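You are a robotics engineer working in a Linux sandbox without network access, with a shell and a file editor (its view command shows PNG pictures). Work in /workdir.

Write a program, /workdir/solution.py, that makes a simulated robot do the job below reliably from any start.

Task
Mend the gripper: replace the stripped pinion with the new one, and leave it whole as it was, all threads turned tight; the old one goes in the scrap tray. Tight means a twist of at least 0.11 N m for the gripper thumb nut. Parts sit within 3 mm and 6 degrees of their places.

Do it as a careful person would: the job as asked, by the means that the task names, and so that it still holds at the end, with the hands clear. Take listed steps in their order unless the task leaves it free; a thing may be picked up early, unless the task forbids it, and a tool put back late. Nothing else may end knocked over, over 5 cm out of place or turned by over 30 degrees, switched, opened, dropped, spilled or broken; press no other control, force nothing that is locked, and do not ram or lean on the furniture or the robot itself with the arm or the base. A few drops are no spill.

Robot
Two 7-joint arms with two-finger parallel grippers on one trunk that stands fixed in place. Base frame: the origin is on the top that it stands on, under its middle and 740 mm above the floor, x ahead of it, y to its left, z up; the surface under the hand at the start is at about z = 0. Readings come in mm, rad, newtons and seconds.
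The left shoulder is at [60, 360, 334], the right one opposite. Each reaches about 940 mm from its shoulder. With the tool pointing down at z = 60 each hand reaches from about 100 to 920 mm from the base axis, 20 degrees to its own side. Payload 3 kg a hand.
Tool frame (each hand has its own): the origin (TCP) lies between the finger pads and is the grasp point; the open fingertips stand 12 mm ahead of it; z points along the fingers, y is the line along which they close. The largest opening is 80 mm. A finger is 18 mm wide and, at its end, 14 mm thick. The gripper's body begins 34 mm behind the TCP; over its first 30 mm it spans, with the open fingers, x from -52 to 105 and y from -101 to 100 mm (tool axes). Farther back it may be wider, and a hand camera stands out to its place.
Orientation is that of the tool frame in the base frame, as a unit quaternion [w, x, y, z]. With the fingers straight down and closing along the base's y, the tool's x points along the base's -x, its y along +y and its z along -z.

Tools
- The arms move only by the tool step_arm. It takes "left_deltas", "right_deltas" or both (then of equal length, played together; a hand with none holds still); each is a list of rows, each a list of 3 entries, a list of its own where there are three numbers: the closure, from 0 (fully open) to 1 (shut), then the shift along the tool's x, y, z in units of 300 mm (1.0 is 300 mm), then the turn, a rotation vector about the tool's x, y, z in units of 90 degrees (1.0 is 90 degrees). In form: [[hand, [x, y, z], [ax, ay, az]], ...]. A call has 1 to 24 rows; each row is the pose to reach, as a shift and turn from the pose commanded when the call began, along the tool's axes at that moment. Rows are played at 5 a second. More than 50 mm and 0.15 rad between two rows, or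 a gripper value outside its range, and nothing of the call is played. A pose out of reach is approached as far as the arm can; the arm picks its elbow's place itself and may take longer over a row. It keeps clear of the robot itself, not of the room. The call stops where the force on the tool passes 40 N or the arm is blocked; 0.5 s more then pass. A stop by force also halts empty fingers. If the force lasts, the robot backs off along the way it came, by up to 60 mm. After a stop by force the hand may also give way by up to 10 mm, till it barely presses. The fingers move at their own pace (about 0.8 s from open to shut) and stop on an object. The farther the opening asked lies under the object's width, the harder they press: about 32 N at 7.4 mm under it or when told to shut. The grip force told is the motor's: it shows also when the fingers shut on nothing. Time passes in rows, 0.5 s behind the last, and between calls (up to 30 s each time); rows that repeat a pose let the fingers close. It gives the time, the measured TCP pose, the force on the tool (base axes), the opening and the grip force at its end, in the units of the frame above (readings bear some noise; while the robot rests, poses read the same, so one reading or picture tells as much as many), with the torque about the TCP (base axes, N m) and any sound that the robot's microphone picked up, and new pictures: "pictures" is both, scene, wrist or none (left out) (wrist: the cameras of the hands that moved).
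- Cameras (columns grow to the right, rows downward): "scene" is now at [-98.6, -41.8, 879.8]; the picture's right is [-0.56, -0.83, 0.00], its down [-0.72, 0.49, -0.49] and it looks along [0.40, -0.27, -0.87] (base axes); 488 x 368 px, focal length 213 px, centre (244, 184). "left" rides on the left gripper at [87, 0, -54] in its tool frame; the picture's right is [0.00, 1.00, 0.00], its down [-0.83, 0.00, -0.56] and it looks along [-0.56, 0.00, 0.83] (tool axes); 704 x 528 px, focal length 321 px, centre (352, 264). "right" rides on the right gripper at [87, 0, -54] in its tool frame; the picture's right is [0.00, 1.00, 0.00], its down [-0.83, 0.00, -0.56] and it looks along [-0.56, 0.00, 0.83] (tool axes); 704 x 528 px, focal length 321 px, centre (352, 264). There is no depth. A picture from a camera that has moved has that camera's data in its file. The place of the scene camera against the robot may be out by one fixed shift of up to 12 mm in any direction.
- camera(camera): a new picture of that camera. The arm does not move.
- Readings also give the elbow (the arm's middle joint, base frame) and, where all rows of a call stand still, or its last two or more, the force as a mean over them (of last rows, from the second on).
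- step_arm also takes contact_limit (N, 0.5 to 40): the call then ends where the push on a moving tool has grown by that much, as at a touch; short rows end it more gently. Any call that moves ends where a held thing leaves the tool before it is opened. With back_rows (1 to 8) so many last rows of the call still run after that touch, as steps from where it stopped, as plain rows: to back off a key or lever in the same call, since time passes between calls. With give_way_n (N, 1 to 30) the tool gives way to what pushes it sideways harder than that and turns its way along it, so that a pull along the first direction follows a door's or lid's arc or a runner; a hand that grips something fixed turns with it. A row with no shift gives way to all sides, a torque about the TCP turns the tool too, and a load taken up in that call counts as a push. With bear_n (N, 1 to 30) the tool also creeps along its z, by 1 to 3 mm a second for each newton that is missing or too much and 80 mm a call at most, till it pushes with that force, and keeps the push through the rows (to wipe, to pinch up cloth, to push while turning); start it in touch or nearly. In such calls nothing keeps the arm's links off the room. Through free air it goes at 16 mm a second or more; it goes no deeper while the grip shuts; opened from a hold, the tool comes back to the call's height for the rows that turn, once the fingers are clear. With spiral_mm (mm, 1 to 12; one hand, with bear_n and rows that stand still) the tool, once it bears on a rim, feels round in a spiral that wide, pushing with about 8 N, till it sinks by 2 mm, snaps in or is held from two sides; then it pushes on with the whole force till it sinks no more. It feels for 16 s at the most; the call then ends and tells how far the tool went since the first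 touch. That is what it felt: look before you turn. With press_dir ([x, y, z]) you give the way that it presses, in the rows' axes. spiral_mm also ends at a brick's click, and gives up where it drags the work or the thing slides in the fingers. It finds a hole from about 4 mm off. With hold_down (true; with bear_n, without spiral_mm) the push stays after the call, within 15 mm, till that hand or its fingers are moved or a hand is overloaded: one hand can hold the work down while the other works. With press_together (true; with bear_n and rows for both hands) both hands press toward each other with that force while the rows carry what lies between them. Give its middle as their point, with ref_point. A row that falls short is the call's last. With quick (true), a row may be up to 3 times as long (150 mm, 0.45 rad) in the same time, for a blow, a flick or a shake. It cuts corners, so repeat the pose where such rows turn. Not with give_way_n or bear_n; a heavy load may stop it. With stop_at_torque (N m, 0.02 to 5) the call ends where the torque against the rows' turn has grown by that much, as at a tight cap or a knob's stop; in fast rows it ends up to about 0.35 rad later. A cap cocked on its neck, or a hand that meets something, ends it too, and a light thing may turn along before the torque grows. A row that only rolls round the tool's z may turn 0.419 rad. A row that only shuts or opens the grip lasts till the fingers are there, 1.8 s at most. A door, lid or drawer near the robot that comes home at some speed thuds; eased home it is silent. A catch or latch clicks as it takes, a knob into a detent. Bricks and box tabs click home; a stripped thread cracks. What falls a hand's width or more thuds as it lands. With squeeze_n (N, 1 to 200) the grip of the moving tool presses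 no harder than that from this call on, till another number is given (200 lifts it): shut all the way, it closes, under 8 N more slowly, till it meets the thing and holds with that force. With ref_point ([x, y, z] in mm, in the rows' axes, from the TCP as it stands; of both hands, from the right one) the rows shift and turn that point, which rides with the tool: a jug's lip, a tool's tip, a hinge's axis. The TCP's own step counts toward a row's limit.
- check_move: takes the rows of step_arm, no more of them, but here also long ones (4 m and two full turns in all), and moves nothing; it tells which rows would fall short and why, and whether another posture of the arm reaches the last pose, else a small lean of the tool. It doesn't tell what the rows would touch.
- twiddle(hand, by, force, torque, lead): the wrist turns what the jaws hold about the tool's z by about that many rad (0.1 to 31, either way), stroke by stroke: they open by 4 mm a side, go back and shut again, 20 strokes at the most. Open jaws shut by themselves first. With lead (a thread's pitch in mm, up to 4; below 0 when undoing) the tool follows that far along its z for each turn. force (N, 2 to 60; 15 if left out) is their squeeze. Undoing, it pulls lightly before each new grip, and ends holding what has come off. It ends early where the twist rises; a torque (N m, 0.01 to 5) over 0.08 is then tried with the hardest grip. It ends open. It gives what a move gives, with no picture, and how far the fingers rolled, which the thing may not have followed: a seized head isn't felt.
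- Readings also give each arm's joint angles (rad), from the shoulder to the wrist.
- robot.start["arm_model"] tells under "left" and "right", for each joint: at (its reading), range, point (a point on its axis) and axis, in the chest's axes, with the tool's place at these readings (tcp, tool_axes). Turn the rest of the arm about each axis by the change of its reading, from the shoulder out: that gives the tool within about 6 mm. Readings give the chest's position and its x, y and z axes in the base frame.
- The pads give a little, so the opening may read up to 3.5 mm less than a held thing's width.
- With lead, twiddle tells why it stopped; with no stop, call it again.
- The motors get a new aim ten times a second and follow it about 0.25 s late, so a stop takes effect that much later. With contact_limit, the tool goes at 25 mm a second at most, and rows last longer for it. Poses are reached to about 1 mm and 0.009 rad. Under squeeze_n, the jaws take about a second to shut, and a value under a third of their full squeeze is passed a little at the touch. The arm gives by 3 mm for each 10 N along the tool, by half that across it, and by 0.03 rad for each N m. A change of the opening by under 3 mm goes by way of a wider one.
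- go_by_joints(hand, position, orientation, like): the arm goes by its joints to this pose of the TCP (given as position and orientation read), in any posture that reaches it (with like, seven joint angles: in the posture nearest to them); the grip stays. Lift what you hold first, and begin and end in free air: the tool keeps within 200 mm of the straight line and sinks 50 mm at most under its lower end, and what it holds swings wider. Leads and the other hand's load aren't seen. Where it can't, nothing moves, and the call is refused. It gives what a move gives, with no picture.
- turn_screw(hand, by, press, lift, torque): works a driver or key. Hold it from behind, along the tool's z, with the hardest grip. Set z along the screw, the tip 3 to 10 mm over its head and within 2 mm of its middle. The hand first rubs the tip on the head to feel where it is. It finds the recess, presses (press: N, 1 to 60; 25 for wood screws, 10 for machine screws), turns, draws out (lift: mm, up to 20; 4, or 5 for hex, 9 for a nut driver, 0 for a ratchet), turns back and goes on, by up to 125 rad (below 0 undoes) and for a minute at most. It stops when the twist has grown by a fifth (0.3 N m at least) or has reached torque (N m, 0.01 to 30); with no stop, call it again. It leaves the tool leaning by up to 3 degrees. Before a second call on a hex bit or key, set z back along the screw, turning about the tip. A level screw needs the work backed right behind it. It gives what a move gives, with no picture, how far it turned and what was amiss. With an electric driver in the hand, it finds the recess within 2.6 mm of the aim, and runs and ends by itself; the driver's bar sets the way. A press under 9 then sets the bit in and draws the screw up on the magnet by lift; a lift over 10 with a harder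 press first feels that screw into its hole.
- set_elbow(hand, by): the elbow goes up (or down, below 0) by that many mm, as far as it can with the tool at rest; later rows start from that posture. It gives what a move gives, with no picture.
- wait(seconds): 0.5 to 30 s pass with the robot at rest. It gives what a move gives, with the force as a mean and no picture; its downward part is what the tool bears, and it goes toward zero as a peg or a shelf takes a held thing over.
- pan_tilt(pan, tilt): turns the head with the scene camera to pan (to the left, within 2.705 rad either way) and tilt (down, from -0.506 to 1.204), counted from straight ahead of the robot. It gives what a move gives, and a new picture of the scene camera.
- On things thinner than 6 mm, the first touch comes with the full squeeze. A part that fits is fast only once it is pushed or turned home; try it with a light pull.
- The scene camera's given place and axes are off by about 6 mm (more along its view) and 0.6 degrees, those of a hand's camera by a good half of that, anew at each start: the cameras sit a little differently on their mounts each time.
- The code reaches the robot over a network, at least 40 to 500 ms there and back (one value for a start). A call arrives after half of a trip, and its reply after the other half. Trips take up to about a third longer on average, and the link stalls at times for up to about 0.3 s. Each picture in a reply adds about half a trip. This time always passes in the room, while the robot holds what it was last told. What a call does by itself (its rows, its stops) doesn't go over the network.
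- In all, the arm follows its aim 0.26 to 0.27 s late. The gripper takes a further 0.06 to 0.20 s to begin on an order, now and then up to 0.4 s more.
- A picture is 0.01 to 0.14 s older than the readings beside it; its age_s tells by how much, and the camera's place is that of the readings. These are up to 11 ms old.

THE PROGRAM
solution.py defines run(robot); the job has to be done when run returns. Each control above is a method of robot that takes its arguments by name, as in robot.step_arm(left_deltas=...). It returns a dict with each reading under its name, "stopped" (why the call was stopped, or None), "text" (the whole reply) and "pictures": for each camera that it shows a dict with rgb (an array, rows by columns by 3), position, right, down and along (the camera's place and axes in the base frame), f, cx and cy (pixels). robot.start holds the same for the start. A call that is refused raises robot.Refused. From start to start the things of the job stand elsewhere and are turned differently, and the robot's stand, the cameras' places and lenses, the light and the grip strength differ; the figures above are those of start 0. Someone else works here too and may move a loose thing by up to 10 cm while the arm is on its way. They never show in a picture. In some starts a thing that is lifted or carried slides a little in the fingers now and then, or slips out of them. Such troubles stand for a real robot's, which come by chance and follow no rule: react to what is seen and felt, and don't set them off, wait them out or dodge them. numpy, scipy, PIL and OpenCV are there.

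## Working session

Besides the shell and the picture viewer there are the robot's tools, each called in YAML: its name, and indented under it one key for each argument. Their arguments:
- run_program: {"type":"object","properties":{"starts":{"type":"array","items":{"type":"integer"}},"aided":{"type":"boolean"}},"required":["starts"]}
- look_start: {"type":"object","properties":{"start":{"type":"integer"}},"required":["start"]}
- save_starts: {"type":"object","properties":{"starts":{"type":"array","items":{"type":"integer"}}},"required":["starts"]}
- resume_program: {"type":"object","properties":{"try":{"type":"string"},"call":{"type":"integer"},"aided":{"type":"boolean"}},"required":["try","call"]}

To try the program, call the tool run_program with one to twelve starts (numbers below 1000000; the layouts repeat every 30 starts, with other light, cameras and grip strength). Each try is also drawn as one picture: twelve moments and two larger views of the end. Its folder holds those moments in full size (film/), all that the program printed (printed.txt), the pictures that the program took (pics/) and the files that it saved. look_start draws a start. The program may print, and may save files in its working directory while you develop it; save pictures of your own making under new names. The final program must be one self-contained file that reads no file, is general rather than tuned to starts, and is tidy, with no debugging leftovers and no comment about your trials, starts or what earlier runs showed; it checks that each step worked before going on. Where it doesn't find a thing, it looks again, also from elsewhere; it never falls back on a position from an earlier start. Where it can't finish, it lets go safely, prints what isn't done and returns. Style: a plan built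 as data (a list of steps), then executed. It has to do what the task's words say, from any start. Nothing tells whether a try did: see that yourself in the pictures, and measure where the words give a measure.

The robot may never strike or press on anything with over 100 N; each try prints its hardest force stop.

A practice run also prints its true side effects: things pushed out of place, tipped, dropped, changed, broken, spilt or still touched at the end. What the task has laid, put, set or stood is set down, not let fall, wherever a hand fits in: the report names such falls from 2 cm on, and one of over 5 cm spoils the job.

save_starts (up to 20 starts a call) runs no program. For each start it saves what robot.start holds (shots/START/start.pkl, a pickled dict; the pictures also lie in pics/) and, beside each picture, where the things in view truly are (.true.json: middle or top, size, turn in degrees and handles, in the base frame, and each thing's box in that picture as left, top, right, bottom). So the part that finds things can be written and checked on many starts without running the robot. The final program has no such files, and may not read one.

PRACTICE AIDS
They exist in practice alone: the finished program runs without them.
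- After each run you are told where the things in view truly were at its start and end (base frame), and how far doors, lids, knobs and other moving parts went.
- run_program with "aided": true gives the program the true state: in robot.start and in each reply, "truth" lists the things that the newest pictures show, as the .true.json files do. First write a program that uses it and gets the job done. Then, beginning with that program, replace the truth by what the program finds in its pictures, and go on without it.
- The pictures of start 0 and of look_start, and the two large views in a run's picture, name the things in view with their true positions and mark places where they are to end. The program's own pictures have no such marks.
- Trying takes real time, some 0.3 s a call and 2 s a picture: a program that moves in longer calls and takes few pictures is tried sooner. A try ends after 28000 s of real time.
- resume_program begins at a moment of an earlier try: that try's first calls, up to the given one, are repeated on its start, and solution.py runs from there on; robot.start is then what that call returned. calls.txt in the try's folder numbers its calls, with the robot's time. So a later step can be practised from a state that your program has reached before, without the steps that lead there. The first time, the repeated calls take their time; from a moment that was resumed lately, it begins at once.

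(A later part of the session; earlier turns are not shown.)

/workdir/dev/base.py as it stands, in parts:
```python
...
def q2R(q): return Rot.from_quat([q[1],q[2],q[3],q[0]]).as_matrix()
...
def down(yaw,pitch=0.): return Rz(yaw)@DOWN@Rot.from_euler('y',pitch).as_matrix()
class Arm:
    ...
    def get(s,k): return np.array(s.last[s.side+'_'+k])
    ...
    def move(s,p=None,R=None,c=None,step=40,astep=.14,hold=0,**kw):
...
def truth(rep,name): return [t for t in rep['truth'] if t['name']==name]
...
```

run_program:
  starts: [22]
  aided: true

```text
start 22: the program ran to its end; ended at 215 s after 13 calls; force stops 0; side effects: grip nut0 is still touched; picture: runs/006_start22/film.png
truly, at the start (base frame, mm): gripper housing middle [368.0, -104.0, 33.0], turned -66.0 degrees; gripper jaw middle [367.0, -120.0, 65.0], turned -66.0 degrees; gripper jaw middle [370.0, -89.0, 65.0], turned 114.0 degrees; pinion middle [334.0, 92.0, 17.0], turned 146.0 degrees; bearing bridge middle [368.0, -104.0, 51.0], turned -66.0 degrees; gripper thumb nut middle [332.0, -120.0, 63.0], turned -66.0 degrees; gripper thumb nut middle [405.0, -88.0, 63.0], turned -66.0 degrees; stripped pinion middle [368.0, -104.0, 48.0], turned -66.0 degrees; grip scrap tray top [346.0, -342.0, 4.0], turned -65.0 degrees; gripper leaflet middle [600.0, -69.0, 133.0], turned -95.0 degrees; scrap tray middle [346.0, -342.0, 12.0], turned -65.0 degrees; pinion board middle [341.0, 148.0, 7.0], turned -80.0 degrees
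truly, at the end (base frame, mm): gripper housing middle [359.0, -97.0, 33.0], turned -47.0 degrees; gripper jaw middle [364.0, -112.0, 65.0], turned -47.0 degrees; gripper jaw middle [356.0, -82.0, 65.0], turned 133.0 degrees; pinion middle [334.0, 92.0, 17.0], turned 146.0 degrees; bearing bridge middle [359.0, -97.0, 51.0], turned -46.0 degrees; gripper thumb nut middle [331.0, -125.0, 115.0], turned 171.0 degrees; gripper thumb nut middle [388.0, -69.0, 63.0], turned -46.0 degrees; stripped pinion middle [360.0, -97.0, 48.0], turned -47.0 degrees; grip scrap tray top [346.0, -342.0, 4.0], turned -65.0 degrees; scrap tray middle [346.0, -342.0, 12.0], turned -65.0 degrees; gripper leaflet middle [600.0, -69.0, 133.0], turned -95.0 degrees; pinion board middle [341.0, 148.0, 7.0], turned -80.0 degrees
_wrist_force: [-0.4, 0.2, -0.2] | right_mean force: [-0.1, -0.25, -0.21] | right_ft_torque: [0.04, -0.02, -0.02] | right_grip_width: 37.5 | right_grip_force: 0.0 | right_joint angles: [-0.401, 0.185, 0.963, 2.813, -0.628, 0.258, -2.414] | fingers rolled: -12.566 | strokes: 5
   T gripper housing [364.0, -101.0, 33.0] -55.0 0 [0.0, 67.0]
   T gripper thumb nut [331.0, -124.0, 67.0] -70.0 0 [59.0, 75.0]
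   T gripper thumb nut [397.0, -78.0, 63.0] -55.0 0 [55.0, 71.0]
   T stripped pinion [364.0, -101.0, 48.0] -55.0 0 [36.0, 61.0]
time_s: 192.5 | right_position: [329.6, -124.5, 80.2] | right_orientation: [-0.005, 0.974, 0.225, 0.008] | right_wrist_force: [-0.2, 0.2, 0.0] | right_mean force: [-0.2, 0.1, -0.13] | right_ft_torque: [0.01, 0.0, 0.05] | right_grip_width: 36.7 | right_grip_force: 0.1 | right_joint angles: [-0.431, 0.166, 1.0, 2.829, -0.585, 0.244, -2.464] | fingers rolled: -12.566 | strokes: 5
   T gripper housing [360.0, -97.0, 33.0] -47.0 0 [0.0, 67.0]
   T gripper thumb nut [331.0, -124.0, 68.0] -79.0 0 [60.0, 76.0]
   T gripper thumb nut [389.0, -69.0, 63.0] -47.0 0 [55.0, 71.0]
   T stripped pinion [360.0, -96.0, 48.0] -47.0 0 [36.0, 61.0]
time_s: 211.9 | right_position: [329.9, -124.7, 85.4] | right_orientation: [-0.001, 0.666, 0.746, 0.009] | right_wrist_force: [0.0, 0.4, -1.5] | right_ft_torque: [-0.04, 0.02, 0.01] | right_grip_width: 23.0 | right_grip_force: 11.6 | right_joint angles: [-0.803, 0.37, 1.286, 2.78, -0.998, 0.415, -3.41] | fingers rolled: -4.363 | strokes: 2 | stopped: it has come off its thread and is still held
   T gripper housing [359.0, -97.0, 33.0] -47.0 0 [0.0, 67.0]
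   T gripper thumb nut [330.0, -125.0, 74.0] 171.0 2 [65.0, 83.0]
   T gripper thumb nut [388.0, -69.0, 63.0] -46.0 0 [55.0, 71.0]
   T stripped pinion [360.0, -97.0, 48.0] -47.0 0 [36.0, 61.0]
time_s: 214.3 | right_position: [330.4, -125.7, 125.8] | right_orientation: [-0.001, 0.666, 0.746, 0.009] | right_wrist_force: [-0.1, -0.2, 0.1] | right_mean force: [-0.42, -0.11, 0.15] | right_ft_torque: [-0.01, 0.03, 0.03] | right_grip_width: 22.6 | right_grip_force: 39.5 | right_joint angles: [-1.152, 0.517, 1.655, 2.794, -0.986, 0.621, -3.431] | right joints allow a turn about the tool's z of: [6.109, -0.349]
   T gripper housing [359.0, -97.0, 33.0] -47.0 0 [0.0, 67.0]
   T gripper thumb nut [331.0, -125.0, 115.0] 171.0 2 [106.0, 123.0]
   T gripper thumb nut [388.0, -69.0, 63.0] -46.0 0 [55.0, 71.0]
   T stripped pinion [360.0, -97.0, 48.0] -47.0 0 [36.0, 61.0]
```

```bash
cd /workdir; cat dev/base.py > solution.py; cat >> solution.py <<'E'
def run(robot):
    T=robot.start
    log=[]
    def keep(tag,r):
        log.append((tag,{k:v for k,v in r.items()}))
    R=Arm(robot,'right'); L=Arm(robot,'left')
    for A in (R,L): A.move([A.p[0],A.p[1],380])
    order=(R,L) if L.p[1]+R.p[1]<0 else (L,R)
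    for A in order:
        A.move([300,240 if A is L else -240,380],down(0,.3),hold=1)
    r=robot.camera(camera='left'); keep('sl',r); TT=r
    keep('sr',robot.camera(camera='right'))
    keep('ss',robot.camera(camera='scene'))
    h=truth(TT,'gripper housing')[0]; c=np.array(h['centre']); yaw=np.radians(h['yaw']+90)
    d={A:np.hypot(c[0]-60,c[1]-(360 if A is L else -360)) for A in (L,R)}
    A=min(d,key=lambda a:abs(d[a]-520)); B=L if A is R else R
    B.move([300,500 if B is L else -500,380],down(0))
    az=np.arctan2(c[1]-(360 if A is L else -360),c[0]-60)
    A.move([c[0],c[1],250],down(az/2))
    for dy,z in ((0,210),(-1.2,200),(-1.2,130),(0,130),(1.2,130),(1.2,200)):
        r=A.move([c[0],c[1],z],down(az/2+dy),hold=2,pictures='wrist'); keep('cal',r)
        print(np.round(A.get('position')-A.p,2),np.round(Rot.from_matrix(q2R(A.get('orientation'))@A.R.T).as_rotvec(),4),A.get('joint angles'))
    A.move([c[0],c[1],250],down(0))
    p=truth(r,'pinion')
    if p:
        p=p[0]['centre']
        d=np.hypot(p[0]-60,p[1]-(360 if A is L else -360))
        if 300<d<780:
            A.move([p[0],p[1],250],down(0))
            keep('pin',A.move([p[0],p[1],150],down(0),hold=1,pictures='wrist'))
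    pickle.dump(log,open('log.pkl','wb'))
    if T['left_position'][1]<-100:
        for r_ in (180,210,240,270,300):
            tgt=np.array([60+r_,360 if B is L else -360,25.])
            for pit in (0,.25,.5):
                d=B.R.T@(tgt-B.p); w=Rot.from_matrix(B.R.T@down(0,pit)).as_rotvec()
                mid=B.R.T@(tgt+[0,0,200]-B.p)
                print(r_,pit,robot.check_move(**{B.side+'_deltas':[[0,list(mid/300),list(w/1.5708)],[0,list(d/300),list(w/1.5708)]]}))
E
```

```text
(no output)
```

run_program:
  starts: [0,31,62,3,34,5,13,14,16,25]
  aided: true

```text
start 0: the program ran to its end; ended at 35 s after 33 calls; force stops 0; side effects: none; picture: runs/007_start0/film.png
truly, at the start (base frame, mm): gripper housing middle [319.0, -293.0, 33.0], turned -58.0 degrees; gripper jaw middle [319.0, -309.0, 65.0], turned -58.0 degrees; gripper jaw middle [319.0, -277.0, 65.0], turned 122.0 degrees; pinion middle [313.0, -39.0, 12.0], turned 91.0 degrees; bearing bridge middle [319.0, -293.0, 51.0], turned -58.0 degrees; gripper thumb nut middle [285.0, -314.0, 63.0], turned -58.0 degrees; gripper thumb nut middle [353.0, -272.0, 63.0], turned -58.0 degrees; stripped pinion middle [319.0, -293.0, 48.0], turned -58.0 degrees; grip scrap tray top [344.0, -510.0, 4.0], turned -80.0 degrees; gripper leaflet middle [579.0, -127.0, 133.0], turned -93.0 degrees; scrap tray middle [344.0, -510.0, 12.0], turned -80.0 degrees; pinion board middle [384.0, 56.0, 7.0], turned -117.0 degrees
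truly, at the end (base frame, mm): gripper housing middle [319.0, -293.0, 33.0], turned -58.0 degrees; gripper jaw middle [319.0, -309.0, 65.0], turned -58.0 degrees; gripper jaw middle [319.0, -277.0, 65.0], turned 122.0 degrees; pinion middle [313.0, -39.0, 12.0], turned 91.0 degrees; bearing bridge middle [319.0, -293.0, 51.0], turned -58.0 degrees; gripper thumb nut middle [285.0, -314.0, 63.0], turned -58.0 degrees; gripper thumb nut middle [353.0, -272.0, 63.0], turned -58.0 degrees; stripped pinion middle [319.0, -293.0, 48.0], turned -58.0 degrees; grip scrap tray top [344.0, -510.0, 4.0], turned -80.0 degrees; pinion board middle [384.0, 56.0, 7.0], turned -117.0 degrees; gripper leaflet middle [579.0, -127.0, 133.0], turned -93.0 degrees; scrap tray middle [344.0, -510.0, 12.0], turned -80.0 degrees
, 16.0], 'yaw': -58.0, 'tilt': 0, 'foot_top_z': [55.0, 71.0]}, {'name': 'stripped pinion', 'centre': [319.0, -293.0, 48.0], 'size': [35.0, 35.0, 24.0], 'yaw': -58.0, 'tilt': 0, 'foot_top_z': [36.0, 61.0]}, {'name': 'grip scrap tray', 'top': [344.0, -510.0, 4.0], 'size': [114.0, 84.0], 'yaw': -80.0}, {'name': 'pinion board', 'centre': [384.0, 56.0, 7.0], 'size': [90.0, 90.0, 14.0], 'yaw': -117.0, 'tilt': 0, 'foot_top_z': [0.0, 14.0]}, {'name': 'gripper leaflet', 'centre': [579.0, -127.0, 133.0], 'size': [420.0, 193.0, 265.0], 'yaw': -93.0, 'tilt': 0, 'foot_top_z': [0.0, 265.0]}, {'name': 'scrap tray', 'centre': [344.0, -510.0, 12.0], 'size': [120.0, 90.0, 24.0], 'yaw': -80.0, 'tilt': 0, 'foot_top_z': [0.0, 24.0]}], 'pictures': {}}
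300 0.5 {'stopped': None, 'text': 'every row is in reach', 'every row is in reach': '', 'truth': [{'name': 'gripper housing', 'centre': [319.0, -293.0, 33.0], 'size': [140.0, 100.0, 67.0], 'yaw': -58.0, 'tilt': 0, 'foot_top_z': [0.0, 67.0]}, {'name': 'gripper jaw', 'centre': [319.0, -309.0, 65.0], 'size': [77.0, 34.0, 58.0], 'yaw': -58.0, 'tilt': 0, 'foot_top_z': [36.0, 94.0]}, {'name': 'gripper jaw', 'centre': [319.0, -277.0, 65.0], 'size': [77.0, 34.0, 58.0], 'yaw': 122.0, 'tilt': 0, 'foot_top_z': [36.0, 94.0]}, {'name': 'pinion', 'centre': [313.0, -39.0, 12.0], 'size': [35.0, 35.0, 24.0], 'yaw': 91.0, 'tilt': 0, 'foot_top_z': [0.0, 25.0]}, {'name': 'bearing bridge', 'centre': [319.0, -293.0, 51.0], 'size': [28.0, 102.0, 8.0], 'yaw': -58.0, 'tilt': 0, 'foot_top_z': [47.0, 55.0]}, {'name': 'gripper thumb nut', 'centre': [285.0, -314.0, 63.0], 'size': [24.0, 24.0, 16.0], 'yaw': -58.0, 'tilt': 0, 'foot_top_z': [55.0, 71.0]}, {'name': 'gripper thumb nut', 'centre': [353.0, -272.0, 63.0], 'size': [24.0, 24.0, 16.0], 'yaw': -58.0, 'tilt': 0, 'foot_top_z': [55.0, 71.0]}, {'name': 'stripped pinion', 'centre': [319.0, -293.0, 48.0], 'size': [35.0, 35.0, 24.0], 'yaw': -58.0, 'tilt': 0, 'foot_top_z': [36.0, 61.0]}, {'name': 'grip scrap tray', 'top': [344.0, -510.0, 4.0], 'size': [114.0, 84.0], 'yaw': -80.0}, {'name': 'pinion board', 'centre': [384.0, 56.0, 7.0], 'size': [90.0, 90.0, 14.0], 'yaw': -117.0, 'tilt': 0, 'foot_top_z': [0.0, 14.0]}, {'name': 'gripper leaflet', 'centre': [579.0, -127.0, 133.0], 'size': [420.0, 193.0, 265.0], 'yaw': -93.0, 'tilt': 0, 'foot_top_z': [0.0, 265.0]}, {'name': 'scrap tray', 'centre': [344.0, -510.0, 12.0], 'size': [120.0, 90.0, 24.0], 'yaw': -80.0, 'tilt': 0, 'foot_top_z': [0.0, 24.0]}], 'pictures': {}}

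start 31: the program ran to its end; ended at 31 s after 18 calls; force stops 0; side effects: none; picture: runs/007_start31/film.png
truly, at the start (base frame, mm): gripper housing middle [302.0, -53.0, 33.0], turned -117.0 degrees; gripper jaw middle [288.0, -62.0, 65.0], turned -117.0 degrees; gripper jaw middle [315.0, -45.0, 65.0], turned 63.0 degrees; pinion middle [140.0, -175.0, 12.0], turned 50.0 degrees; bearing bridge middle [302.0, -53.0, 51.0], turned -117.0 degrees; gripper thumb nut middle [266.0, -35.0, 63.0], turned -117.0 degrees; gripper thumb nut middle [337.0, -72.0, 63.0], turned -117.0 degrees; grip scrap tray top [262.0, -230.0, 4.0], turned -164.0 degrees; gripper leaflet middle [493.0, -269.0, 133.0], turned -90.0 degrees; scrap tray middle [262.0, -230.0, 12.0], turned -164.0 degrees; pinion board middle [290.0, 132.0, 7.0], turned -110.0 degrees
truly, at the end (base frame, mm): gripper housing middle [302.0, -53.0, 33.0], turned -117.0 degrees; gripper jaw middle [288.0, -62.0, 65.0], turned -117.0 degrees; gripper jaw middle [315.0, -45.0, 65.0], turned 63.0 degrees; pinion middle [140.0, -175.0, 12.0], turned 50.0 degrees; bearing bridge middle [302.0, -53.0, 51.0], turned -117.0 degrees; gripper thumb nut middle [337.0, -72.0, 63.0], turned -117.0 degrees; stripped pinion middle [302.0, -53.0, 48.0], turned -117.0 degrees; grip scrap tray top [262.0, -230.0, 4.0], turned -164.0 degrees; scrap tray middle [262.0, -230.0, 12.0], turned -164.0 degrees; gripper leaflet middle [493.0, -269.0, 133.0], turned -90.0 degrees; pinion board middle [290.0, 132.0, 7.0], turned -110.0 degrees
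[-1.3 -1.4 -0.6] [-0.0019  0.0005 -0.0016] [ 0.557 -0.021  0.487  2.443  0.017  0.716  0.51 ]
[-0.2 -0.2  0.6] [ 0.     -0.     -0.0033] [ 5.62e-01 -3.00e-03  4.78e-01  2.45e+00  2.00e-03  6.93e-01 -6.84e-01]
[-0.6  1.3 -0. ] [-0.      0.     -0.0033] [ 0.572  0.176  0.449  2.477 -0.157  0.511 -0.569]
[-0.3  0.6  0.6] [-0.0005 -0.0019 -0.0016] [ 0.714  0.166  0.314  2.477 -0.106  0.508  0.595]
[0.4 0.  0.7] [ 0.0032 -0.0031  0.0012] [ 0.848  0.162  0.185  2.471 -0.068  0.511  1.772]
[-0.3  0.7  1.7] [ 0.0032 -0.0031  0.0012] [ 0.836 -0.005  0.204  2.45  -0.003  0.698  1.724]

start 62: the program ran to its end; ended at 34 s after 18 calls; force stops 0; side effects: none; picture: runs/007_start62/film.png
truly, at the start (base frame, mm): gripper housing middle [309.0, -117.0, 33.0], turned -106.0 degrees; gripper jaw middle [297.0, -128.0, 65.0], turned -106.0 degrees; gripper jaw middle [320.0, -107.0, 65.0], turned 74.0 degrees; pinion middle [324.0, 54.0, 12.0], turned 74.0 degrees; bearing bridge middle [309.0, -117.0, 51.0], turned -106.0 degrees; gripper thumb nut middle [270.0, -106.0, 63.0], turned -106.0 degrees; gripper thumb nut middle [347.0, -128.0, 63.0], turned -106.0 degrees; grip scrap tray top [146.0, -136.0, 4.0], turned -8.0 degrees; gripper leaflet middle [553.0, -140.0, 133.0], turned -92.0 degrees
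truly, at the end (base frame, mm): gripper housing middle [309.0, -117.0, 33.0], turned -106.0 degrees; gripper jaw middle [297.0, -128.0, 65.0], turned -106.0 degrees; gripper jaw middle [320.0, -107.0, 65.0], turned 74.0 degrees; pinion middle [324.0, 54.0, 12.0], turned 74.0 degrees; bearing bridge middle [309.0, -117.0, 51.0], turned -106.0 degrees; gripper thumb nut middle [270.0, -106.0, 63.0], turned -106.0 degrees; gripper thumb nut middle [347.0, -128.0, 63.0], turned -106.0 degrees; stripped pinion middle [309.0, -117.0, 48.0], turned -106.0 degrees; grip scrap tray top [146.0, -136.0, 4.0], turned -8.0 degrees; pinion board middle [344.0, 151.0, 7.0], turned -100.0 degrees; scrap tray middle [146.0, -136.0, 12.0], turned -8.0 degrees; gripper leaflet middle [553.0, -140.0, 133.0], turned -92.0 degrees
[-0.6  0.2  0.5] [0.0025 0.0014 0.0045] [ 0.654  0.148  0.44   2.238 -0.091  0.775  0.613]
[-0.3 -0.2  0.4] [-0.0013  0.0015 -0.0001] [ 0.548  0.178  0.545  2.244 -0.131  0.75  -0.564]
[-0.7 -0.1  0.1] [-0.0013  0.0015 -0.0001] [ 0.59   0.332  0.487  2.262 -0.269  0.6   -0.468]
[-0.4 -0.2  0.8] [-0.0014  0.0025  0.0001] [ 0.784  0.305  0.298  2.264 -0.155  0.592  0.653]
[-0.4  0.2  0.4] [-0.0025  0.0012  0.0004] [ 0.967  0.293  0.119  2.269 -0.056  0.579  1.784]
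[-0.6  1.   0.9] [-0.0025  0.0012  0.0004] [ 0.955  0.148  0.134  2.251 -0.023  0.742  1.761]

start 3: the program ran to its end; ended at 27 s after 16 calls; force stops 0; side effects: none; picture: runs/007_start3/film.png
truly, at the start (base frame, mm): gripper housing middle [317.0, 46.0, 33.0], turned -77.0 degrees; gripper jaw middle [312.0, 31.0, 65.0], turned -77.0 degrees; gripper jaw middle [322.0, 61.0, 65.0], turned 103.0 degrees; pinion middle [313.0, 392.0, 12.0], turned 135.0 degrees; bearing bridge middle [317.0, 46.0, 51.0], turned -77.0 degrees; grip scrap tray top [389.0, -225.0, 4.0], turned -95.0 degrees; gripper leaflet middle [591.0, 64.0, 133.0], turned -83.0 degrees; scrap tray middle [389.0, -225.0, 12.0], turned -95.0 degrees; pinion board middle [370.0, 282.0, 7.0], turned -94.0 degrees
truly, at the end (base frame, mm): gripper housing middle [317.0, 46.0, 33.0], turned -77.0 degrees; gripper jaw middle [312.0, 31.0, 65.0], turned -77.0 degrees; gripper jaw middle [322.0, 61.0, 65.0], turned 103.0 degrees; pinion middle [313.0, 392.0, 12.0], turned 135.0 degrees; bearing bridge middle [317.0, 46.0, 51.0], turned -77.0 degrees; gripper thumb nut middle [278.0, 37.0, 63.0], turned -77.0 degrees; gripper thumb nut middle [356.0, 55.0, 63.0], turned -77.0 degrees; stripped pinion middle [317.0, 46.0, 48.0], turned -77.0 degrees; grip scrap tray top [389.0, -225.0, 4.0], turned -95.0 degrees; gripper leaflet middle [591.0, 64.0, 133.0], turned -83.0 degrees; pinion board middle [370.0, 282.0, 7.0], turned -94.0 degrees; scrap tray middle [389.0, -225.0, 12.0], turned -95.0 degrees; green plug middle [153.0, 666.0, 7.0], turned -90.0 degrees
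[ 0.2 -2.2  0.1] [0.0039 0.001  0.0003] [ 0.384 -0.026  0.62   2.445  0.028  0.716  0.478]
[-0.1  0.4  0.2] [-0.0032 -0.0031  0.0026] [ 0.382  0.005  0.625  2.443 -0.01   0.693  1.71 ]
[-2.5  1.1  0.3] [-0.0032 -0.0031  0.0026] [ 0.412  0.197  0.576  2.464 -0.223  0.522  1.868]
[-0.1  0.  -0.4] [ 0.0024 -0.0014 -0.0021] [ 0.241  0.227  0.731  2.463 -0.304  0.525  0.723]
[-0.5  0.5 -0.7] [-0.0028 -0.0002 -0.0051] [ 0.016  0.302  0.946  2.445 -0.468  0.569 -0.358]
[ 0.  -1.4 -0.1] [ 0.0002 -0.0028 -0.0036] [-2.15e-01  2.00e-03  1.22e+00  2.45e+00 -5.00e-03  6.89e-01 -6.91e-01]

start 34: the program ran to its end; ended at 26 s after 18 calls; force stops 0; side effects: none; picture: runs/007_start34/film.png
truly, at the start (base frame, mm): gripper housing middle [209.0, -229.0, 33.0], turned -95.0 degrees; gripper jaw middle [200.0, -242.0, 65.0], turned -95.0 degrees; gripper jaw middle [218.0, -216.0, 65.0], turned 85.0 degrees; pinion middle [258.0, -16.0, 12.0], turned 122.0 degrees; bearing bridge middle [209.0, -229.0, 51.0], turned -95.0 degrees; gripper thumb nut middle [169.0, -226.0, 63.0], turned -95.0 degrees; gripper thumb nut middle [249.0, -232.0, 63.0], turned -95.0 degrees; grip scrap tray top [286.0, -404.0, 4.0], turned -62.0 degrees; gripper leaflet middle [527.0, -102.0, 133.0], turned -88.0 degrees; pinion board middle [321.0, 88.0, 7.0], turned -82.0 degrees; scrap tray middle [286.0, -404.0, 12.0], turned -62.0 degrees
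truly, at the end (base frame, mm): gripper housing middle [209.0, -229.0, 33.0], turned -95.0 degrees; gripper jaw middle [200.0, -242.0, 65.0], turned -95.0 degrees; gripper jaw middle [218.0, -216.0, 65.0], turned 85.0 degrees; pinion middle [258.0, -16.0, 12.0], turned 122.0 degrees; bearing bridge middle [209.0, -229.0, 51.0], turned -95.0 degrees; gripper thumb nut middle [169.0, -226.0, 63.0], turned -95.0 degrees; gripper thumb nut middle [249.0, -232.0, 63.0], turned -95.0 degrees; stripped pinion middle [209.0, -229.0, 48.0], turned -95.0 degrees; grip scrap tray top [286.0, -404.0, 4.0], turned -62.0 degrees; scrap tray middle [286.0, -404.0, 12.0], turned -62.0 degrees; gripper leaflet middle [527.0, -102.0, 133.0], turned -88.0 degrees; pinion board middle [321.0, 88.0, 7.0], turned -82.0 degrees
[ 7.3 41.9 12.2] [0.0079 0.029  0.0604] [ 0.822  0.227  0.478  2.105 -0.105  0.853  0.761]
[ 7.6 41.9 21.3] [0.0226 0.0195 1.1863] [ 0.813  0.229  0.487  2.103 -0.11   0.853  0.688]
[ 6.2 41.6 20. ] [0.0226 0.0195 1.1863] [ 0.887  0.356  0.408  2.136 -0.18   0.702  0.737]
[ 5.1 43.  20.6] [0.0203 0.0199 1.1815] [ 1.066  0.33   0.227  2.147 -0.08   0.686  1.864]
[ 5.  43.6 21.1] [0.0136 0.0269 0.5598] [ 2.014  0.429 -0.735  2.131  0.463  0.75   2.07 ]
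[ 5.9 43.6 19.8] [0.0122 0.0244 0.5571] [ 2.29   0.387 -1.051  2.096  0.459  0.913  2.07 ]

start 5: the program ran to its end; ended at 32 s after 18 calls; force stops 0; side effects: none; picture: runs/007_start5/film.png
truly, at the start (base frame, mm): gripper housing middle [281.0, 36.0, 33.0], turned -87.0 degrees; gripper jaw middle [274.0, 22.0, 65.0], turned -87.0 degrees; gripper jaw middle [288.0, 50.0, 65.0], turned 93.0 degrees; pinion middle [451.0, 9.0, 12.0], turned 89.0 degrees; bearing bridge middle [281.0, 36.0, 51.0], turned -87.0 degrees; grip scrap tray top [295.0, -174.0, 4.0], turned -60.0 degrees; gripper leaflet middle [599.0, 38.0, 133.0], turned -92.0 degrees; pinion board middle [407.0, 287.0, 7.0], turned -103.0 degrees
truly, at the end (base frame, mm): gripper housing middle [281.0, 36.0, 33.0], turned -87.0 degrees; gripper jaw middle [274.0, 22.0, 65.0], turned -87.0 degrees; gripper jaw middle [288.0, 50.0, 65.0], turned 93.0 degrees; pinion middle [451.0, 9.0, 12.0], turned 89.0 degrees; bearing bridge middle [281.0, 36.0, 51.0], turned -87.0 degrees; gripper thumb nut middle [241.0, 34.0, 63.0], turned -87.0 degrees; gripper thumb nut middle [321.0, 38.0, 63.0], turned -87.0 degrees; stripped pinion middle [281.0, 36.0, 48.0], turned -87.0 degrees; grip scrap tray top [295.0, -174.0, 4.0], turned -60.0 degrees; gripper leaflet middle [599.0, 38.0, 133.0], turned -92.0 degrees; scrap tray middle [295.0, -174.0, 12.0], turned -60.0 degrees; pinion board middle [407.0, 287.0, 7.0], turned -103.0 degrees; green plug middle [153.0, 666.0, 7.0], turned -90.0 degrees
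[-0.3  1.  -0.3] [-0.0016  0.0058 -0.0007] [ 0.44  -0.106  0.628  2.52   0.099  0.712  0.459]
[-0.4  0.4  0.8] [-0.0038  0.0013  0.0028] [ 0.358 -0.087  0.71   2.529  0.091  0.686  1.665]
[0.3 0.4 0.3] [0.0007 0.0019 0.001 ] [ 0.353  0.138  0.682  2.552 -0.182  0.489  1.861]
[ 0.4 -0.1 -0.6] [-0.001   0.0039 -0.0007] [ 0.209  0.162  0.815  2.55  -0.243  0.496  0.703]
[-0.5  0.  -0.6] [ 0.0043 -0.0011  0.0013] [-0.014  0.216  1.023  2.548 -0.384  0.506 -0.396]
[-1.1  1.2 -1.8] [0.0013 0.0015 0.0028] [-0.096 -0.159  1.178  2.529  0.234  0.688 -0.84 ]

start 13: the program ran to its end; ended at 28 s after 18 calls; force stops 0; side effects: none; picture: runs/007_start13/film.png
truly, at the start (base frame, mm): gripper housing middle [123.0, 126.0, 33.0], turned -146.0 degrees; gripper jaw middle [107.0, 125.0, 65.0], turned -146.0 degrees; gripper jaw middle [139.0, 127.0, 65.0], turned 34.0 degrees; pinion middle [414.0, 248.0, 12.0], turned 130.0 degrees; bearing bridge middle [123.0, 126.0, 51.0], turned -146.0 degrees; grip scrap tray top [362.0, 102.0, 4.0], turned -78.0 degrees; gripper leaflet middle [591.0, 205.0, 133.0], turned -95.0 degrees; scrap tray middle [362.0, 102.0, 12.0], turned -78.0 degrees; pinion board middle [362.0, 426.0, 7.0], turned -59.0 degrees
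truly, at the end (base frame, mm): gripper housing middle [123.0, 126.0, 33.0], turned -146.0 degrees; gripper jaw middle [107.0, 125.0, 65.0], turned -146.0 degrees; gripper jaw middle [139.0, 127.0, 65.0], turned 34.0 degrees; pinion middle [414.0, 248.0, 12.0], turned 130.0 degrees; bearing bridge middle [123.0, 126.0, 51.0], turned -146.0 degrees; gripper thumb nut middle [101.0, 159.0, 63.0], turned -146.0 degrees; gripper thumb nut middle [145.0, 93.0, 63.0], turned -146.0 degrees; stripped pinion middle [123.0, 126.0, 48.0], turned -146.0 degrees; grip scrap tray top [362.0, 102.0, 4.0], turned -78.0 degrees; scrap tray middle [362.0, 102.0, 12.0], turned -78.0 degrees; pinion board middle [362.0, 426.0, 7.0], turned -59.0 degrees
[-0.6 -4.3  1.8] [-0.0026  0.0012 -0.0104] [ 0.864 -0.005  0.578  2.416  0.005  0.735  0.726]
[-0.7 -4.2 10.3] [-1.0000e-03  4.6000e-03  1.0447e+00] [ 8.620e-01 -2.000e-03  5.790e-01  2.417e+00  3.000e-03  7.300e-01
  8.740e-01]
[-0.7 -5.8  7.8] [1.0000e-03 4.1000e-03 1.0447e+00] [ 0.876  0.183  0.546  2.45  -0.176  0.541  1.002]
[-0.3 -4.   8.9] [-7.0000e-04  2.0000e-03  1.0424e+00] [ 0.712  0.209  0.703  2.44  -0.253  0.559 -0.141]
[ 1.  -4.  10.3] [0.0024 0.0034 1.0424] [ 0.546  0.241  0.86   2.438 -0.333  0.571 -1.288]
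[ 2.9 -4.3  9.5] [0.0036 0.0051 1.0424] [ 4.290e-01 -2.000e-03  1.004e+00  2.421e+00  9.000e-03  7.230e-01
 -1.536e+00]

start 14: the program ran to its end; ended at 32 s after 18 calls; force stops 0; side effects: none; picture: runs/007_start14/film.png
truly, at the start (base frame, mm): gripper housing middle [405.0, -162.0, 33.0], turned -96.0 degrees; gripper jaw middle [396.0, -174.0, 65.0], turned -96.0 degrees; gripper jaw middle [414.0, -149.0, 65.0], turned 84.0 degrees; pinion middle [405.0, 135.0, 20.0], turned -91.0 degrees; bearing bridge middle [405.0, -162.0, 51.0], turned -96.0 degrees; gripper thumb nut middle [365.0, -157.0, 63.0], turned -96.0 degrees; gripper thumb nut middle [445.0, -166.0, 63.0], turned -96.0 degrees; stripped pinion middle [405.0, -162.0, 48.0], turned -96.0 degrees; grip scrap tray top [387.0, -382.0, 4.0], turned -114.0 degrees; gripper leaflet middle [576.0, -206.0, 133.0], turned -90.0 degrees; scrap tray middle [387.0, -382.0, 12.0], turned -114.0 degrees; pinion board middle [371.0, 130.0, 7.0], turned -96.0 degrees
truly, at the end (base frame, mm): gripper housing middle [405.0, -162.0, 33.0], turned -96.0 degrees; gripper jaw middle [396.0, -174.0, 65.0], turned -96.0 degrees; gripper jaw middle [414.0, -149.0, 65.0], turned 84.0 degrees; pinion middle [405.0, 135.0, 20.0], turned -91.0 degrees; bearing bridge middle [405.0, -162.0, 51.0], turned -96.0 degrees; gripper thumb nut middle [365.0, -157.0, 63.0], turned -96.0 degrees; gripper thumb nut middle [445.0, -166.0, 63.0], turned -96.0 degrees; stripped pinion middle [405.0, -162.0, 48.0], turned -96.0 degrees; grip scrap tray top [387.0, -382.0, 4.0], turned -114.0 degrees; pinion board middle [371.0, 130.0, 7.0], turned -96.0 degrees; gripper leaflet middle [576.0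, -206.0, 133.0], turned -90.0 degrees; scrap tray middle [387.0, -382.0, 12.0], turned -114.0 degrees
[-2.3  1.5  0.2] [-0.0039  0.001   0.0025] [ 0.815  0.365  0.187  1.911 -0.082  0.871  0.552]
[0.  0.3 0.2] [ 0.0028 -0.0002  0.0038] [ 0.648  0.405  0.365  1.902 -0.187  0.869 -0.583]
[-0.5 -1.   2.3] [ 0.0028 -0.0002  0.0038] [ 0.672  0.522  0.333  1.918 -0.246  0.742 -0.543]
[0.6 0.3 1.4] [ 0.001   0.0039 -0.0038] [ 0.862  0.501  0.129  1.923 -0.091  0.728  0.548]
[ 0.1  0.7 -0.2] [-0.0033  0.0031 -0.0043] [ 1.058  0.497 -0.075  1.93   0.061  0.716  1.649]
[-0.5  0.4  2. ] [-0.0033  0.0031 -0.0043] [ 1.061  0.377 -0.08   1.909  0.044  0.857  1.662]

start 16: the program ran to its end; ended at 33 s after 18 calls; force stops 0; side effects: none; picture: runs/007_start16/film.png
truly, at the start (base frame, mm): gripper housing middle [350.0, 34.0, 33.0], turned -74.0 degrees; gripper jaw middle [346.0, 19.0, 65.0], turned -74.0 degrees; gripper jaw middle [354.0, 49.0, 65.0], turned 106.0 degrees; pinion middle [404.0, 271.0, 17.0], turned 130.0 degrees; bearing bridge middle [350.0, 34.0, 51.0], turned -74.0 degrees; gripper thumb nut middle [311.0, 23.0, 63.0], turned -74.0 degrees; gripper thumb nut middle [388.0, 45.0, 63.0], turned -74.0 degrees; grip scrap tray top [292.0, -209.0, 4.0], turned -83.0 degrees; pinion board middle [348.0, 290.0, 7.0], turned -90.0 degrees; gripper leaflet middle [612.0, -17.0, 133.0], turned -88.0 degrees; scrap tray middle [292.0, -209.0, 12.0], turned -83.0 degrees
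truly, at the end (base frame, mm): gripper housing middle [350.0, 34.0, 33.0], turned -74.0 degrees; gripper jaw middle [346.0, 19.0, 65.0], turned -74.0 degrees; gripper jaw middle [354.0, 49.0, 65.0], turned 106.0 degrees; pinion middle [404.0, 271.0, 17.0], turned 130.0 degrees; bearing bridge middle [350.0, 34.0, 51.0], turned -74.0 degrees; gripper thumb nut middle [311.0, 23.0, 63.0], turned -74.0 degrees; gripper thumb nut middle [388.0, 45.0, 63.0], turned -74.0 degrees; stripped pinion middle [350.0, 34.0, 48.0], turned -74.0 degrees; grip scrap tray top [292.0, -209.0, 4.0], turned -83.0 degrees; pinion board middle [348.0, 290.0, 7.0], turned -90.0 degrees; gripper leaflet middle [612.0, -17.0, 133.0], turned -88.0 degrees; green plug middle [153.0, 666.0, 7.0], turned -90.0 degrees
[-1.5  0.  -0.8] [-0.0019 -0.0005 -0.002 ] [ 0.398  0.007  0.541  2.412 -0.009  0.724  0.48 ]
[-0.5  0.2  0.1] [ 0.0019 -0.0007  0.0017] [ 0.415  0.03   0.522  2.417 -0.023  0.698  1.682]
[-0.9  0.8 -1.2] [ 0.0019 -0.0007  0.0035] [ 0.442  0.213  0.476  2.435 -0.194  0.524  1.806]
[-0.8 -0.3  0.1] [ 0.0039  0.0009 -0.    ] [ 0.272  0.23   0.637  2.435 -0.265  0.534  0.658]
[ 0.3  0.  -0.4] [ 0.0001 -0.0028  0.0002] [ 0.056  0.29   0.841  2.423 -0.412  0.56  -0.44 ]
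[-0.8 -0.9  1. ] [ 0.0001 -0.0028  0.0002] [-0.087  0.04   1.023  2.419 -0.054  0.702 -0.693]

start 25: the program ran to its end; ended at 33 s after 18 calls; force stops 0; side effects: none; picture: runs/007_start25/film.png
truly, at the start (base frame, mm): gripper housing middle [141.0, -125.0, 33.0], turned -98.0 degrees; gripper jaw middle [131.0, -137.0, 65.0], turned -98.0 degrees; gripper jaw middle [150.0, -112.0, 65.0], turned 82.0 degrees; pinion middle [311.0, 81.0, 12.0], turned -117.0 degrees; bearing bridge middle [141.0, -125.0, 51.0], turned -98.0 degrees; gripper thumb nut middle [101.0, -119.0, 63.0], turned -98.0 degrees; gripper thumb nut middle [180.0, -130.0, 63.0], turned -98.0 degrees; grip scrap tray top [341.0, -283.0, 4.0], turned -82.0 degrees; gripper leaflet middle [598.0, -182.0, 133.0], turned -90.0 degrees; scrap tray middle [341.0, -283.0, 12.0], turned -82.0 degrees; pinion board middle [356.0, 235.0, 7.0], turned -123.0 degrees
truly, at the end (base frame, mm): gripper housing middle [141.0, -125.0, 33.0], turned -98.0 degrees; gripper jaw middle [131.0, -137.0, 65.0], turned -98.0 degrees; gripper jaw middle [150.0, -112.0, 65.0], turned 82.0 degrees; pinion middle [311.0, 81.0, 12.0], turned -117.0 degrees; bearing bridge middle [141.0, -125.0, 51.0], turned -98.0 degrees; gripper thumb nut middle [101.0, -119.0, 63.0], turned -98.0 degrees; gripper thumb nut middle [180.0, -130.0, 63.0], turned -98.0 degrees; grip scrap tray top [341.0, -283.0, 4.0], turned -82.0 degrees; pinion board middle [356.0, 235.0, 7.0], turned -123.0 degrees; gripper leaflet middle [598.0, -182.0, 133.0], turned -90.0 degrees; scrap tray middle [341.0, -283.0, 12.0], turned -82.0 degrees
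[-0.3  1.6  1.2] [ 0.0051  0.0024 -0.0015] [ 0.902  0.01   0.503  2.402 -0.003  0.735  0.703]
[0.2 0.6 0.8] [0.0044 0.0007 0.0037] [ 0.874  0.037  0.529  2.405 -0.026  0.71  -0.476]
[-1.6 -0.9 -0.9] [ 0.0016  0.0012 -0.0036] [ 0.951  0.216  0.44   2.423 -0.18   0.532 -0.37 ]
[-0.2  0.1  0.4] [-0.0019  0.0007 -0.0015] [ 1.096  0.199  0.297  2.429 -0.112  0.525  0.78 ]
[-0.9  0.2 -0.5] [-0.0019 -0.0005  0.0018] [ 1.239  0.192  0.162  2.431 -0.063  0.52   1.951]
[ 0.9 -0.8  0.7] [-0.0019 -0.0005 -0.0001] [ 1.22   0.033  0.183  2.405 -0.01   0.703  1.909]
```

```bash
cd /workdir; ls runs runs/*start0
```

```text
runs:
002_start1
004_start22
005_start22
006_start22
007_start0
007_start13
007_start14
007_start16
007_start25
007_start3
007_start31
007_start34
007_start5
007_start62

runs/007_start0:
calls.txt
film
film.png
log.pkl
pics
printed.txt
solution.py
```

```bash
cd /workdir; grep -a "^[0-9]* 0" runs/007_start0/printed.txt | sed "s/'truth'.*//" | cut -c1-330; python3 - <<'E'
import pickle
for s in (34,13):
    L=pickle.load(open(f'/workdir/runs/007_start{s}/log.pkl','rb'))
    for tag,r in L[3:8]:
        print(s,tag,[l for l in r['text'].split('\n') if not any(k in l for k in('_force','mean f','torque','grip_w','elbow:','chest','head pan','orientation','time_s'))])
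E
```

```text
180 0 {'stopped': None, 'text': "right hand would fall short: row 1, 2 (row 1: the arm would meet the robot's body; short by 91.0 mm and 0.0 rad; no clear posture reaches the last pose from here; it does with the tool turned by [-0.367, 0.367, 0.0] rad about the base axes)", 'right hand would fall short': "row 1, 2 (row 1: the a
180 0.25 {'stopped': None, 'text': "right hand would fall short: row 1, 2 (row 1: the arm would meet the robot's body; short by 32.0 mm and 0.035 rad; no clear posture reaches the last pose from here; it does with the tool turned by [-0.175, 0.192, 0.052] rad about the base axes)", 'right hand would fall short': "row 1, 2 (row 1
180 0.5 {'stopped': None, 'text': 'every row is in reach', 'every row is in reach': '', 
210 0 {'stopped': None, 'text': "right hand would fall short: row 1, 2 (row 1: the arm would meet the robot's body; short by 67.0 mm and 0.0 rad; another posture of the arm reaches the last pose)", 'right hand would fall short': "row 1, 2 (row 1: the arm would meet the robot's body; short by 67.0 mm and 0.0 rad; another posture 
210 0.25 {'stopped': None, 'text': "right hand would fall short: row 2 (row 2: the arm would meet the robot's body; short by 147.0 mm and 0.0 rad; another posture of the arm reaches the last pose)", 'right hand would fall short': "row 2 (row 2: the arm would meet the robot's body; short by 147.0 mm and 0.0 rad; another posture o
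210 0.5 {'stopped': None, 'text': 'every row is in reach', 'every row is in reach': '', 
240 0 {'stopped': None, 'text': "right hand would fall short: row 2 (row 2: the arm would meet the robot's body; short by 200.0 mm and 0.0 rad; another posture of the arm reaches the last pose)", 'right hand would fall short': "row 2 (row 2: the arm would meet the robot's body; short by 200.0 mm and 0.0 rad; another posture of t
240 0.25 {'stopped': None, 'text': 'every row is in reach', 'every row is in reach': '', 
240 0.5 {'stopped': None, 'text': 'every row is in reach', 'every row is in reach': '', 
270 0 {'stopped': None, 'text': 'every row is in reach', 'every row is in reach': '', 
270 0.25 {'stopped': None, 'text': 'every row is in reach', 'every row is in reach': '', 
270 0.5 {'stopped': None, 'text': 'every row is in reach', 'every row is in reach': '', 
300 0 {'stopped': None, 'text': 'every row is in reach', 'every row is in reach': '', 
300 0.25 {'stopped': None, 'text': 'every row is in reach', 'every row is in reach': '', 
300 0.5 {'stopped': None, 'text': 'every row is in reach', 'every row is in reach': '', 
34 cal ['left_position: [216.3, -187.1, 222.2]', 'left_joint angles: [0.822, 0.227, 0.478, 2.105, -0.105, 0.853, 0.761]', 'right_position: [300.3, -500.0, 379.3]', 'right_joint angles: [-0.459, -0.925, -0.052, 2.716, -0.045, 1.353, -0.482]', "left joints allow a turn about the tool's z of: [0.0, -1.396]"]
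34 cal ['left_position: [216.6, -187.1, 221.3]', 'left_joint angles: [0.813, 0.229, 0.487, 2.103, -0.11, 0.853, 0.688]', 'left hand out of reach, approached as far as the arm can: row 1 (row 1: the arm would meet the other arm; short by 1.0 mm and 0.052 rad)', 'right_position: [300.3, -500.0, 379.3]', 'right_joint angles: [-0.459, -0.925, -0.052, 2.716, -0.045, 1.353, -0.482]', "left joints allow a turn about the tool's z of: [0.0, -1.396]"]
34 cal ['left_position: [215.2, -187.4, 150.0]', 'left_joint angles: [0.887, 0.356, 0.408, 2.136, -0.18, 0.702, 0.737]', 'right_position: [300.2, -500.1, 379.3]', 'right_joint angles: [-0.459, -0.925, -0.052, 2.716, -0.045, 1.353, -0.482]', "left joints allow a turn about the tool's z of: [4.887, -1.396]"]
34 cal ['left_position: [214.1, -186.0, 150.6]', 'left_joint angles: [1.066, 0.33, 0.227, 2.147, -0.08, 0.686, 1.864]', 'right_position: [300.3, -500.0, 379.3]', 'right_joint angles: [-0.459, -0.925, -0.052, 2.716, -0.045, 1.353, -0.482]', "left joints allow a turn about the tool's z of: [6.109, -0.349]"]
34 cal ['left_position: [214.0, -185.4, 151.1]', 'left_joint angles: [2.014, 0.429, -0.735, 2.131, 0.463, 0.75, 2.07]', 'left hand out of reach, approached as far as the arm can: row 5 (row 5: the arm would meet the other arm; short by 0.0 mm and 0.087 rad)', 'right_position: [300.1, -500.1, 379.3]', 'right_joint angles: [-0.459, -0.925, -0.052, 2.716, -0.045, 1.353, -0.482]', "left joints allow a turn about the tool's z of: [6.109, 0.0]"]
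13 cal ['left_position: [299.0, 498.5, 377.7]', 'left_joint angles: [-0.309, -0.946, -0.171, 2.721, -0.141, 1.363, -0.375]', 'right_position: [122.4, 121.7, 211.8]', 'right_joint angles: [0.864, -0.005, 0.578, 2.416, 0.005, 0.735, 0.726]', "right joints allow a turn about the tool's z of: [0.0, -4.363]"]
13 cal ['left_position: [299.0, 498.5, 377.7]', 'left_joint angles: [-0.309, -0.946, -0.169, 2.721, -0.141, 1.363, -0.375]', 'right_position: [122.3, 121.8, 210.3]', 'right_joint angles: [0.862, -0.002, 0.579, 2.417, 0.003, 0.73, 0.874]', 'right hand out of reach, approached as far as the arm can: row 2 (row 2: the arm would meet the other arm; short by 1.0 mm and 0.122 rad)', "right joints allow a turn about the tool's z of: [0.0, -4.363]"]
13 cal ['left_position: [299.0, 498.6, 377.7]', 'left_joint angles: [-0.309, -0.946, -0.171, 2.721, -0.141, 1.363, -0.377]', 'right_position: [122.3, 120.2, 137.8]', 'right_joint angles: [0.876, 0.183, 0.546, 2.45, -0.176, 0.541, 1.002]', "right joints allow a turn about the tool's z of: [1.047, -5.236]"]
13 cal ['left_position: [299.0, 498.4, 377.7]', 'left_joint angles: [-0.309, -0.946, -0.169, 2.721, -0.141, 1.363, -0.375]', 'right_position: [122.7, 122.0, 138.9]', 'right_joint angles: [0.712, 0.209, 0.703, 2.44, -0.253, 0.559, -0.141]', "right joints allow a turn about the tool's z of: [2.269, -4.014]"]
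13 cal ['left_position: [299.0, 498.5, 377.7]', 'left_joint angles: [-0.309, -0.946, -0.171, 2.721, -0.141, 1.363, -0.375]', 'right_position: [124.0, 122.0, 140.3]', 'right_joint angles: [0.546, 0.241, 0.86, 2.438, -0.333, 0.571, -1.288]', "right joints allow a turn about the tool's z of: [3.491, -2.793]"]
```

```bash
cd /workdir; python3 - <<'E'
import pickle,numpy as np
from PIL import Image
rows=[]
for s in (0,31,3,13,14,16):
    L=pickle.load(open(f'/workdir/runs/007_start{s}/log.pkl','rb'))
    rows.append(np.hstack([L[1][1]['pictures']['right']['rgb'],L[0][1]['pictures']['left']['rgb']]))
im=np.vstack([np.hstack(rows[0:2]),np.hstack(rows[2:4]),np.hstack(rows[4:6])])
Image.fromarray(im).resize((1970,1108),Image.LANCZOS).save('/tmp/a.png')
E
```

```text
(no output)
```

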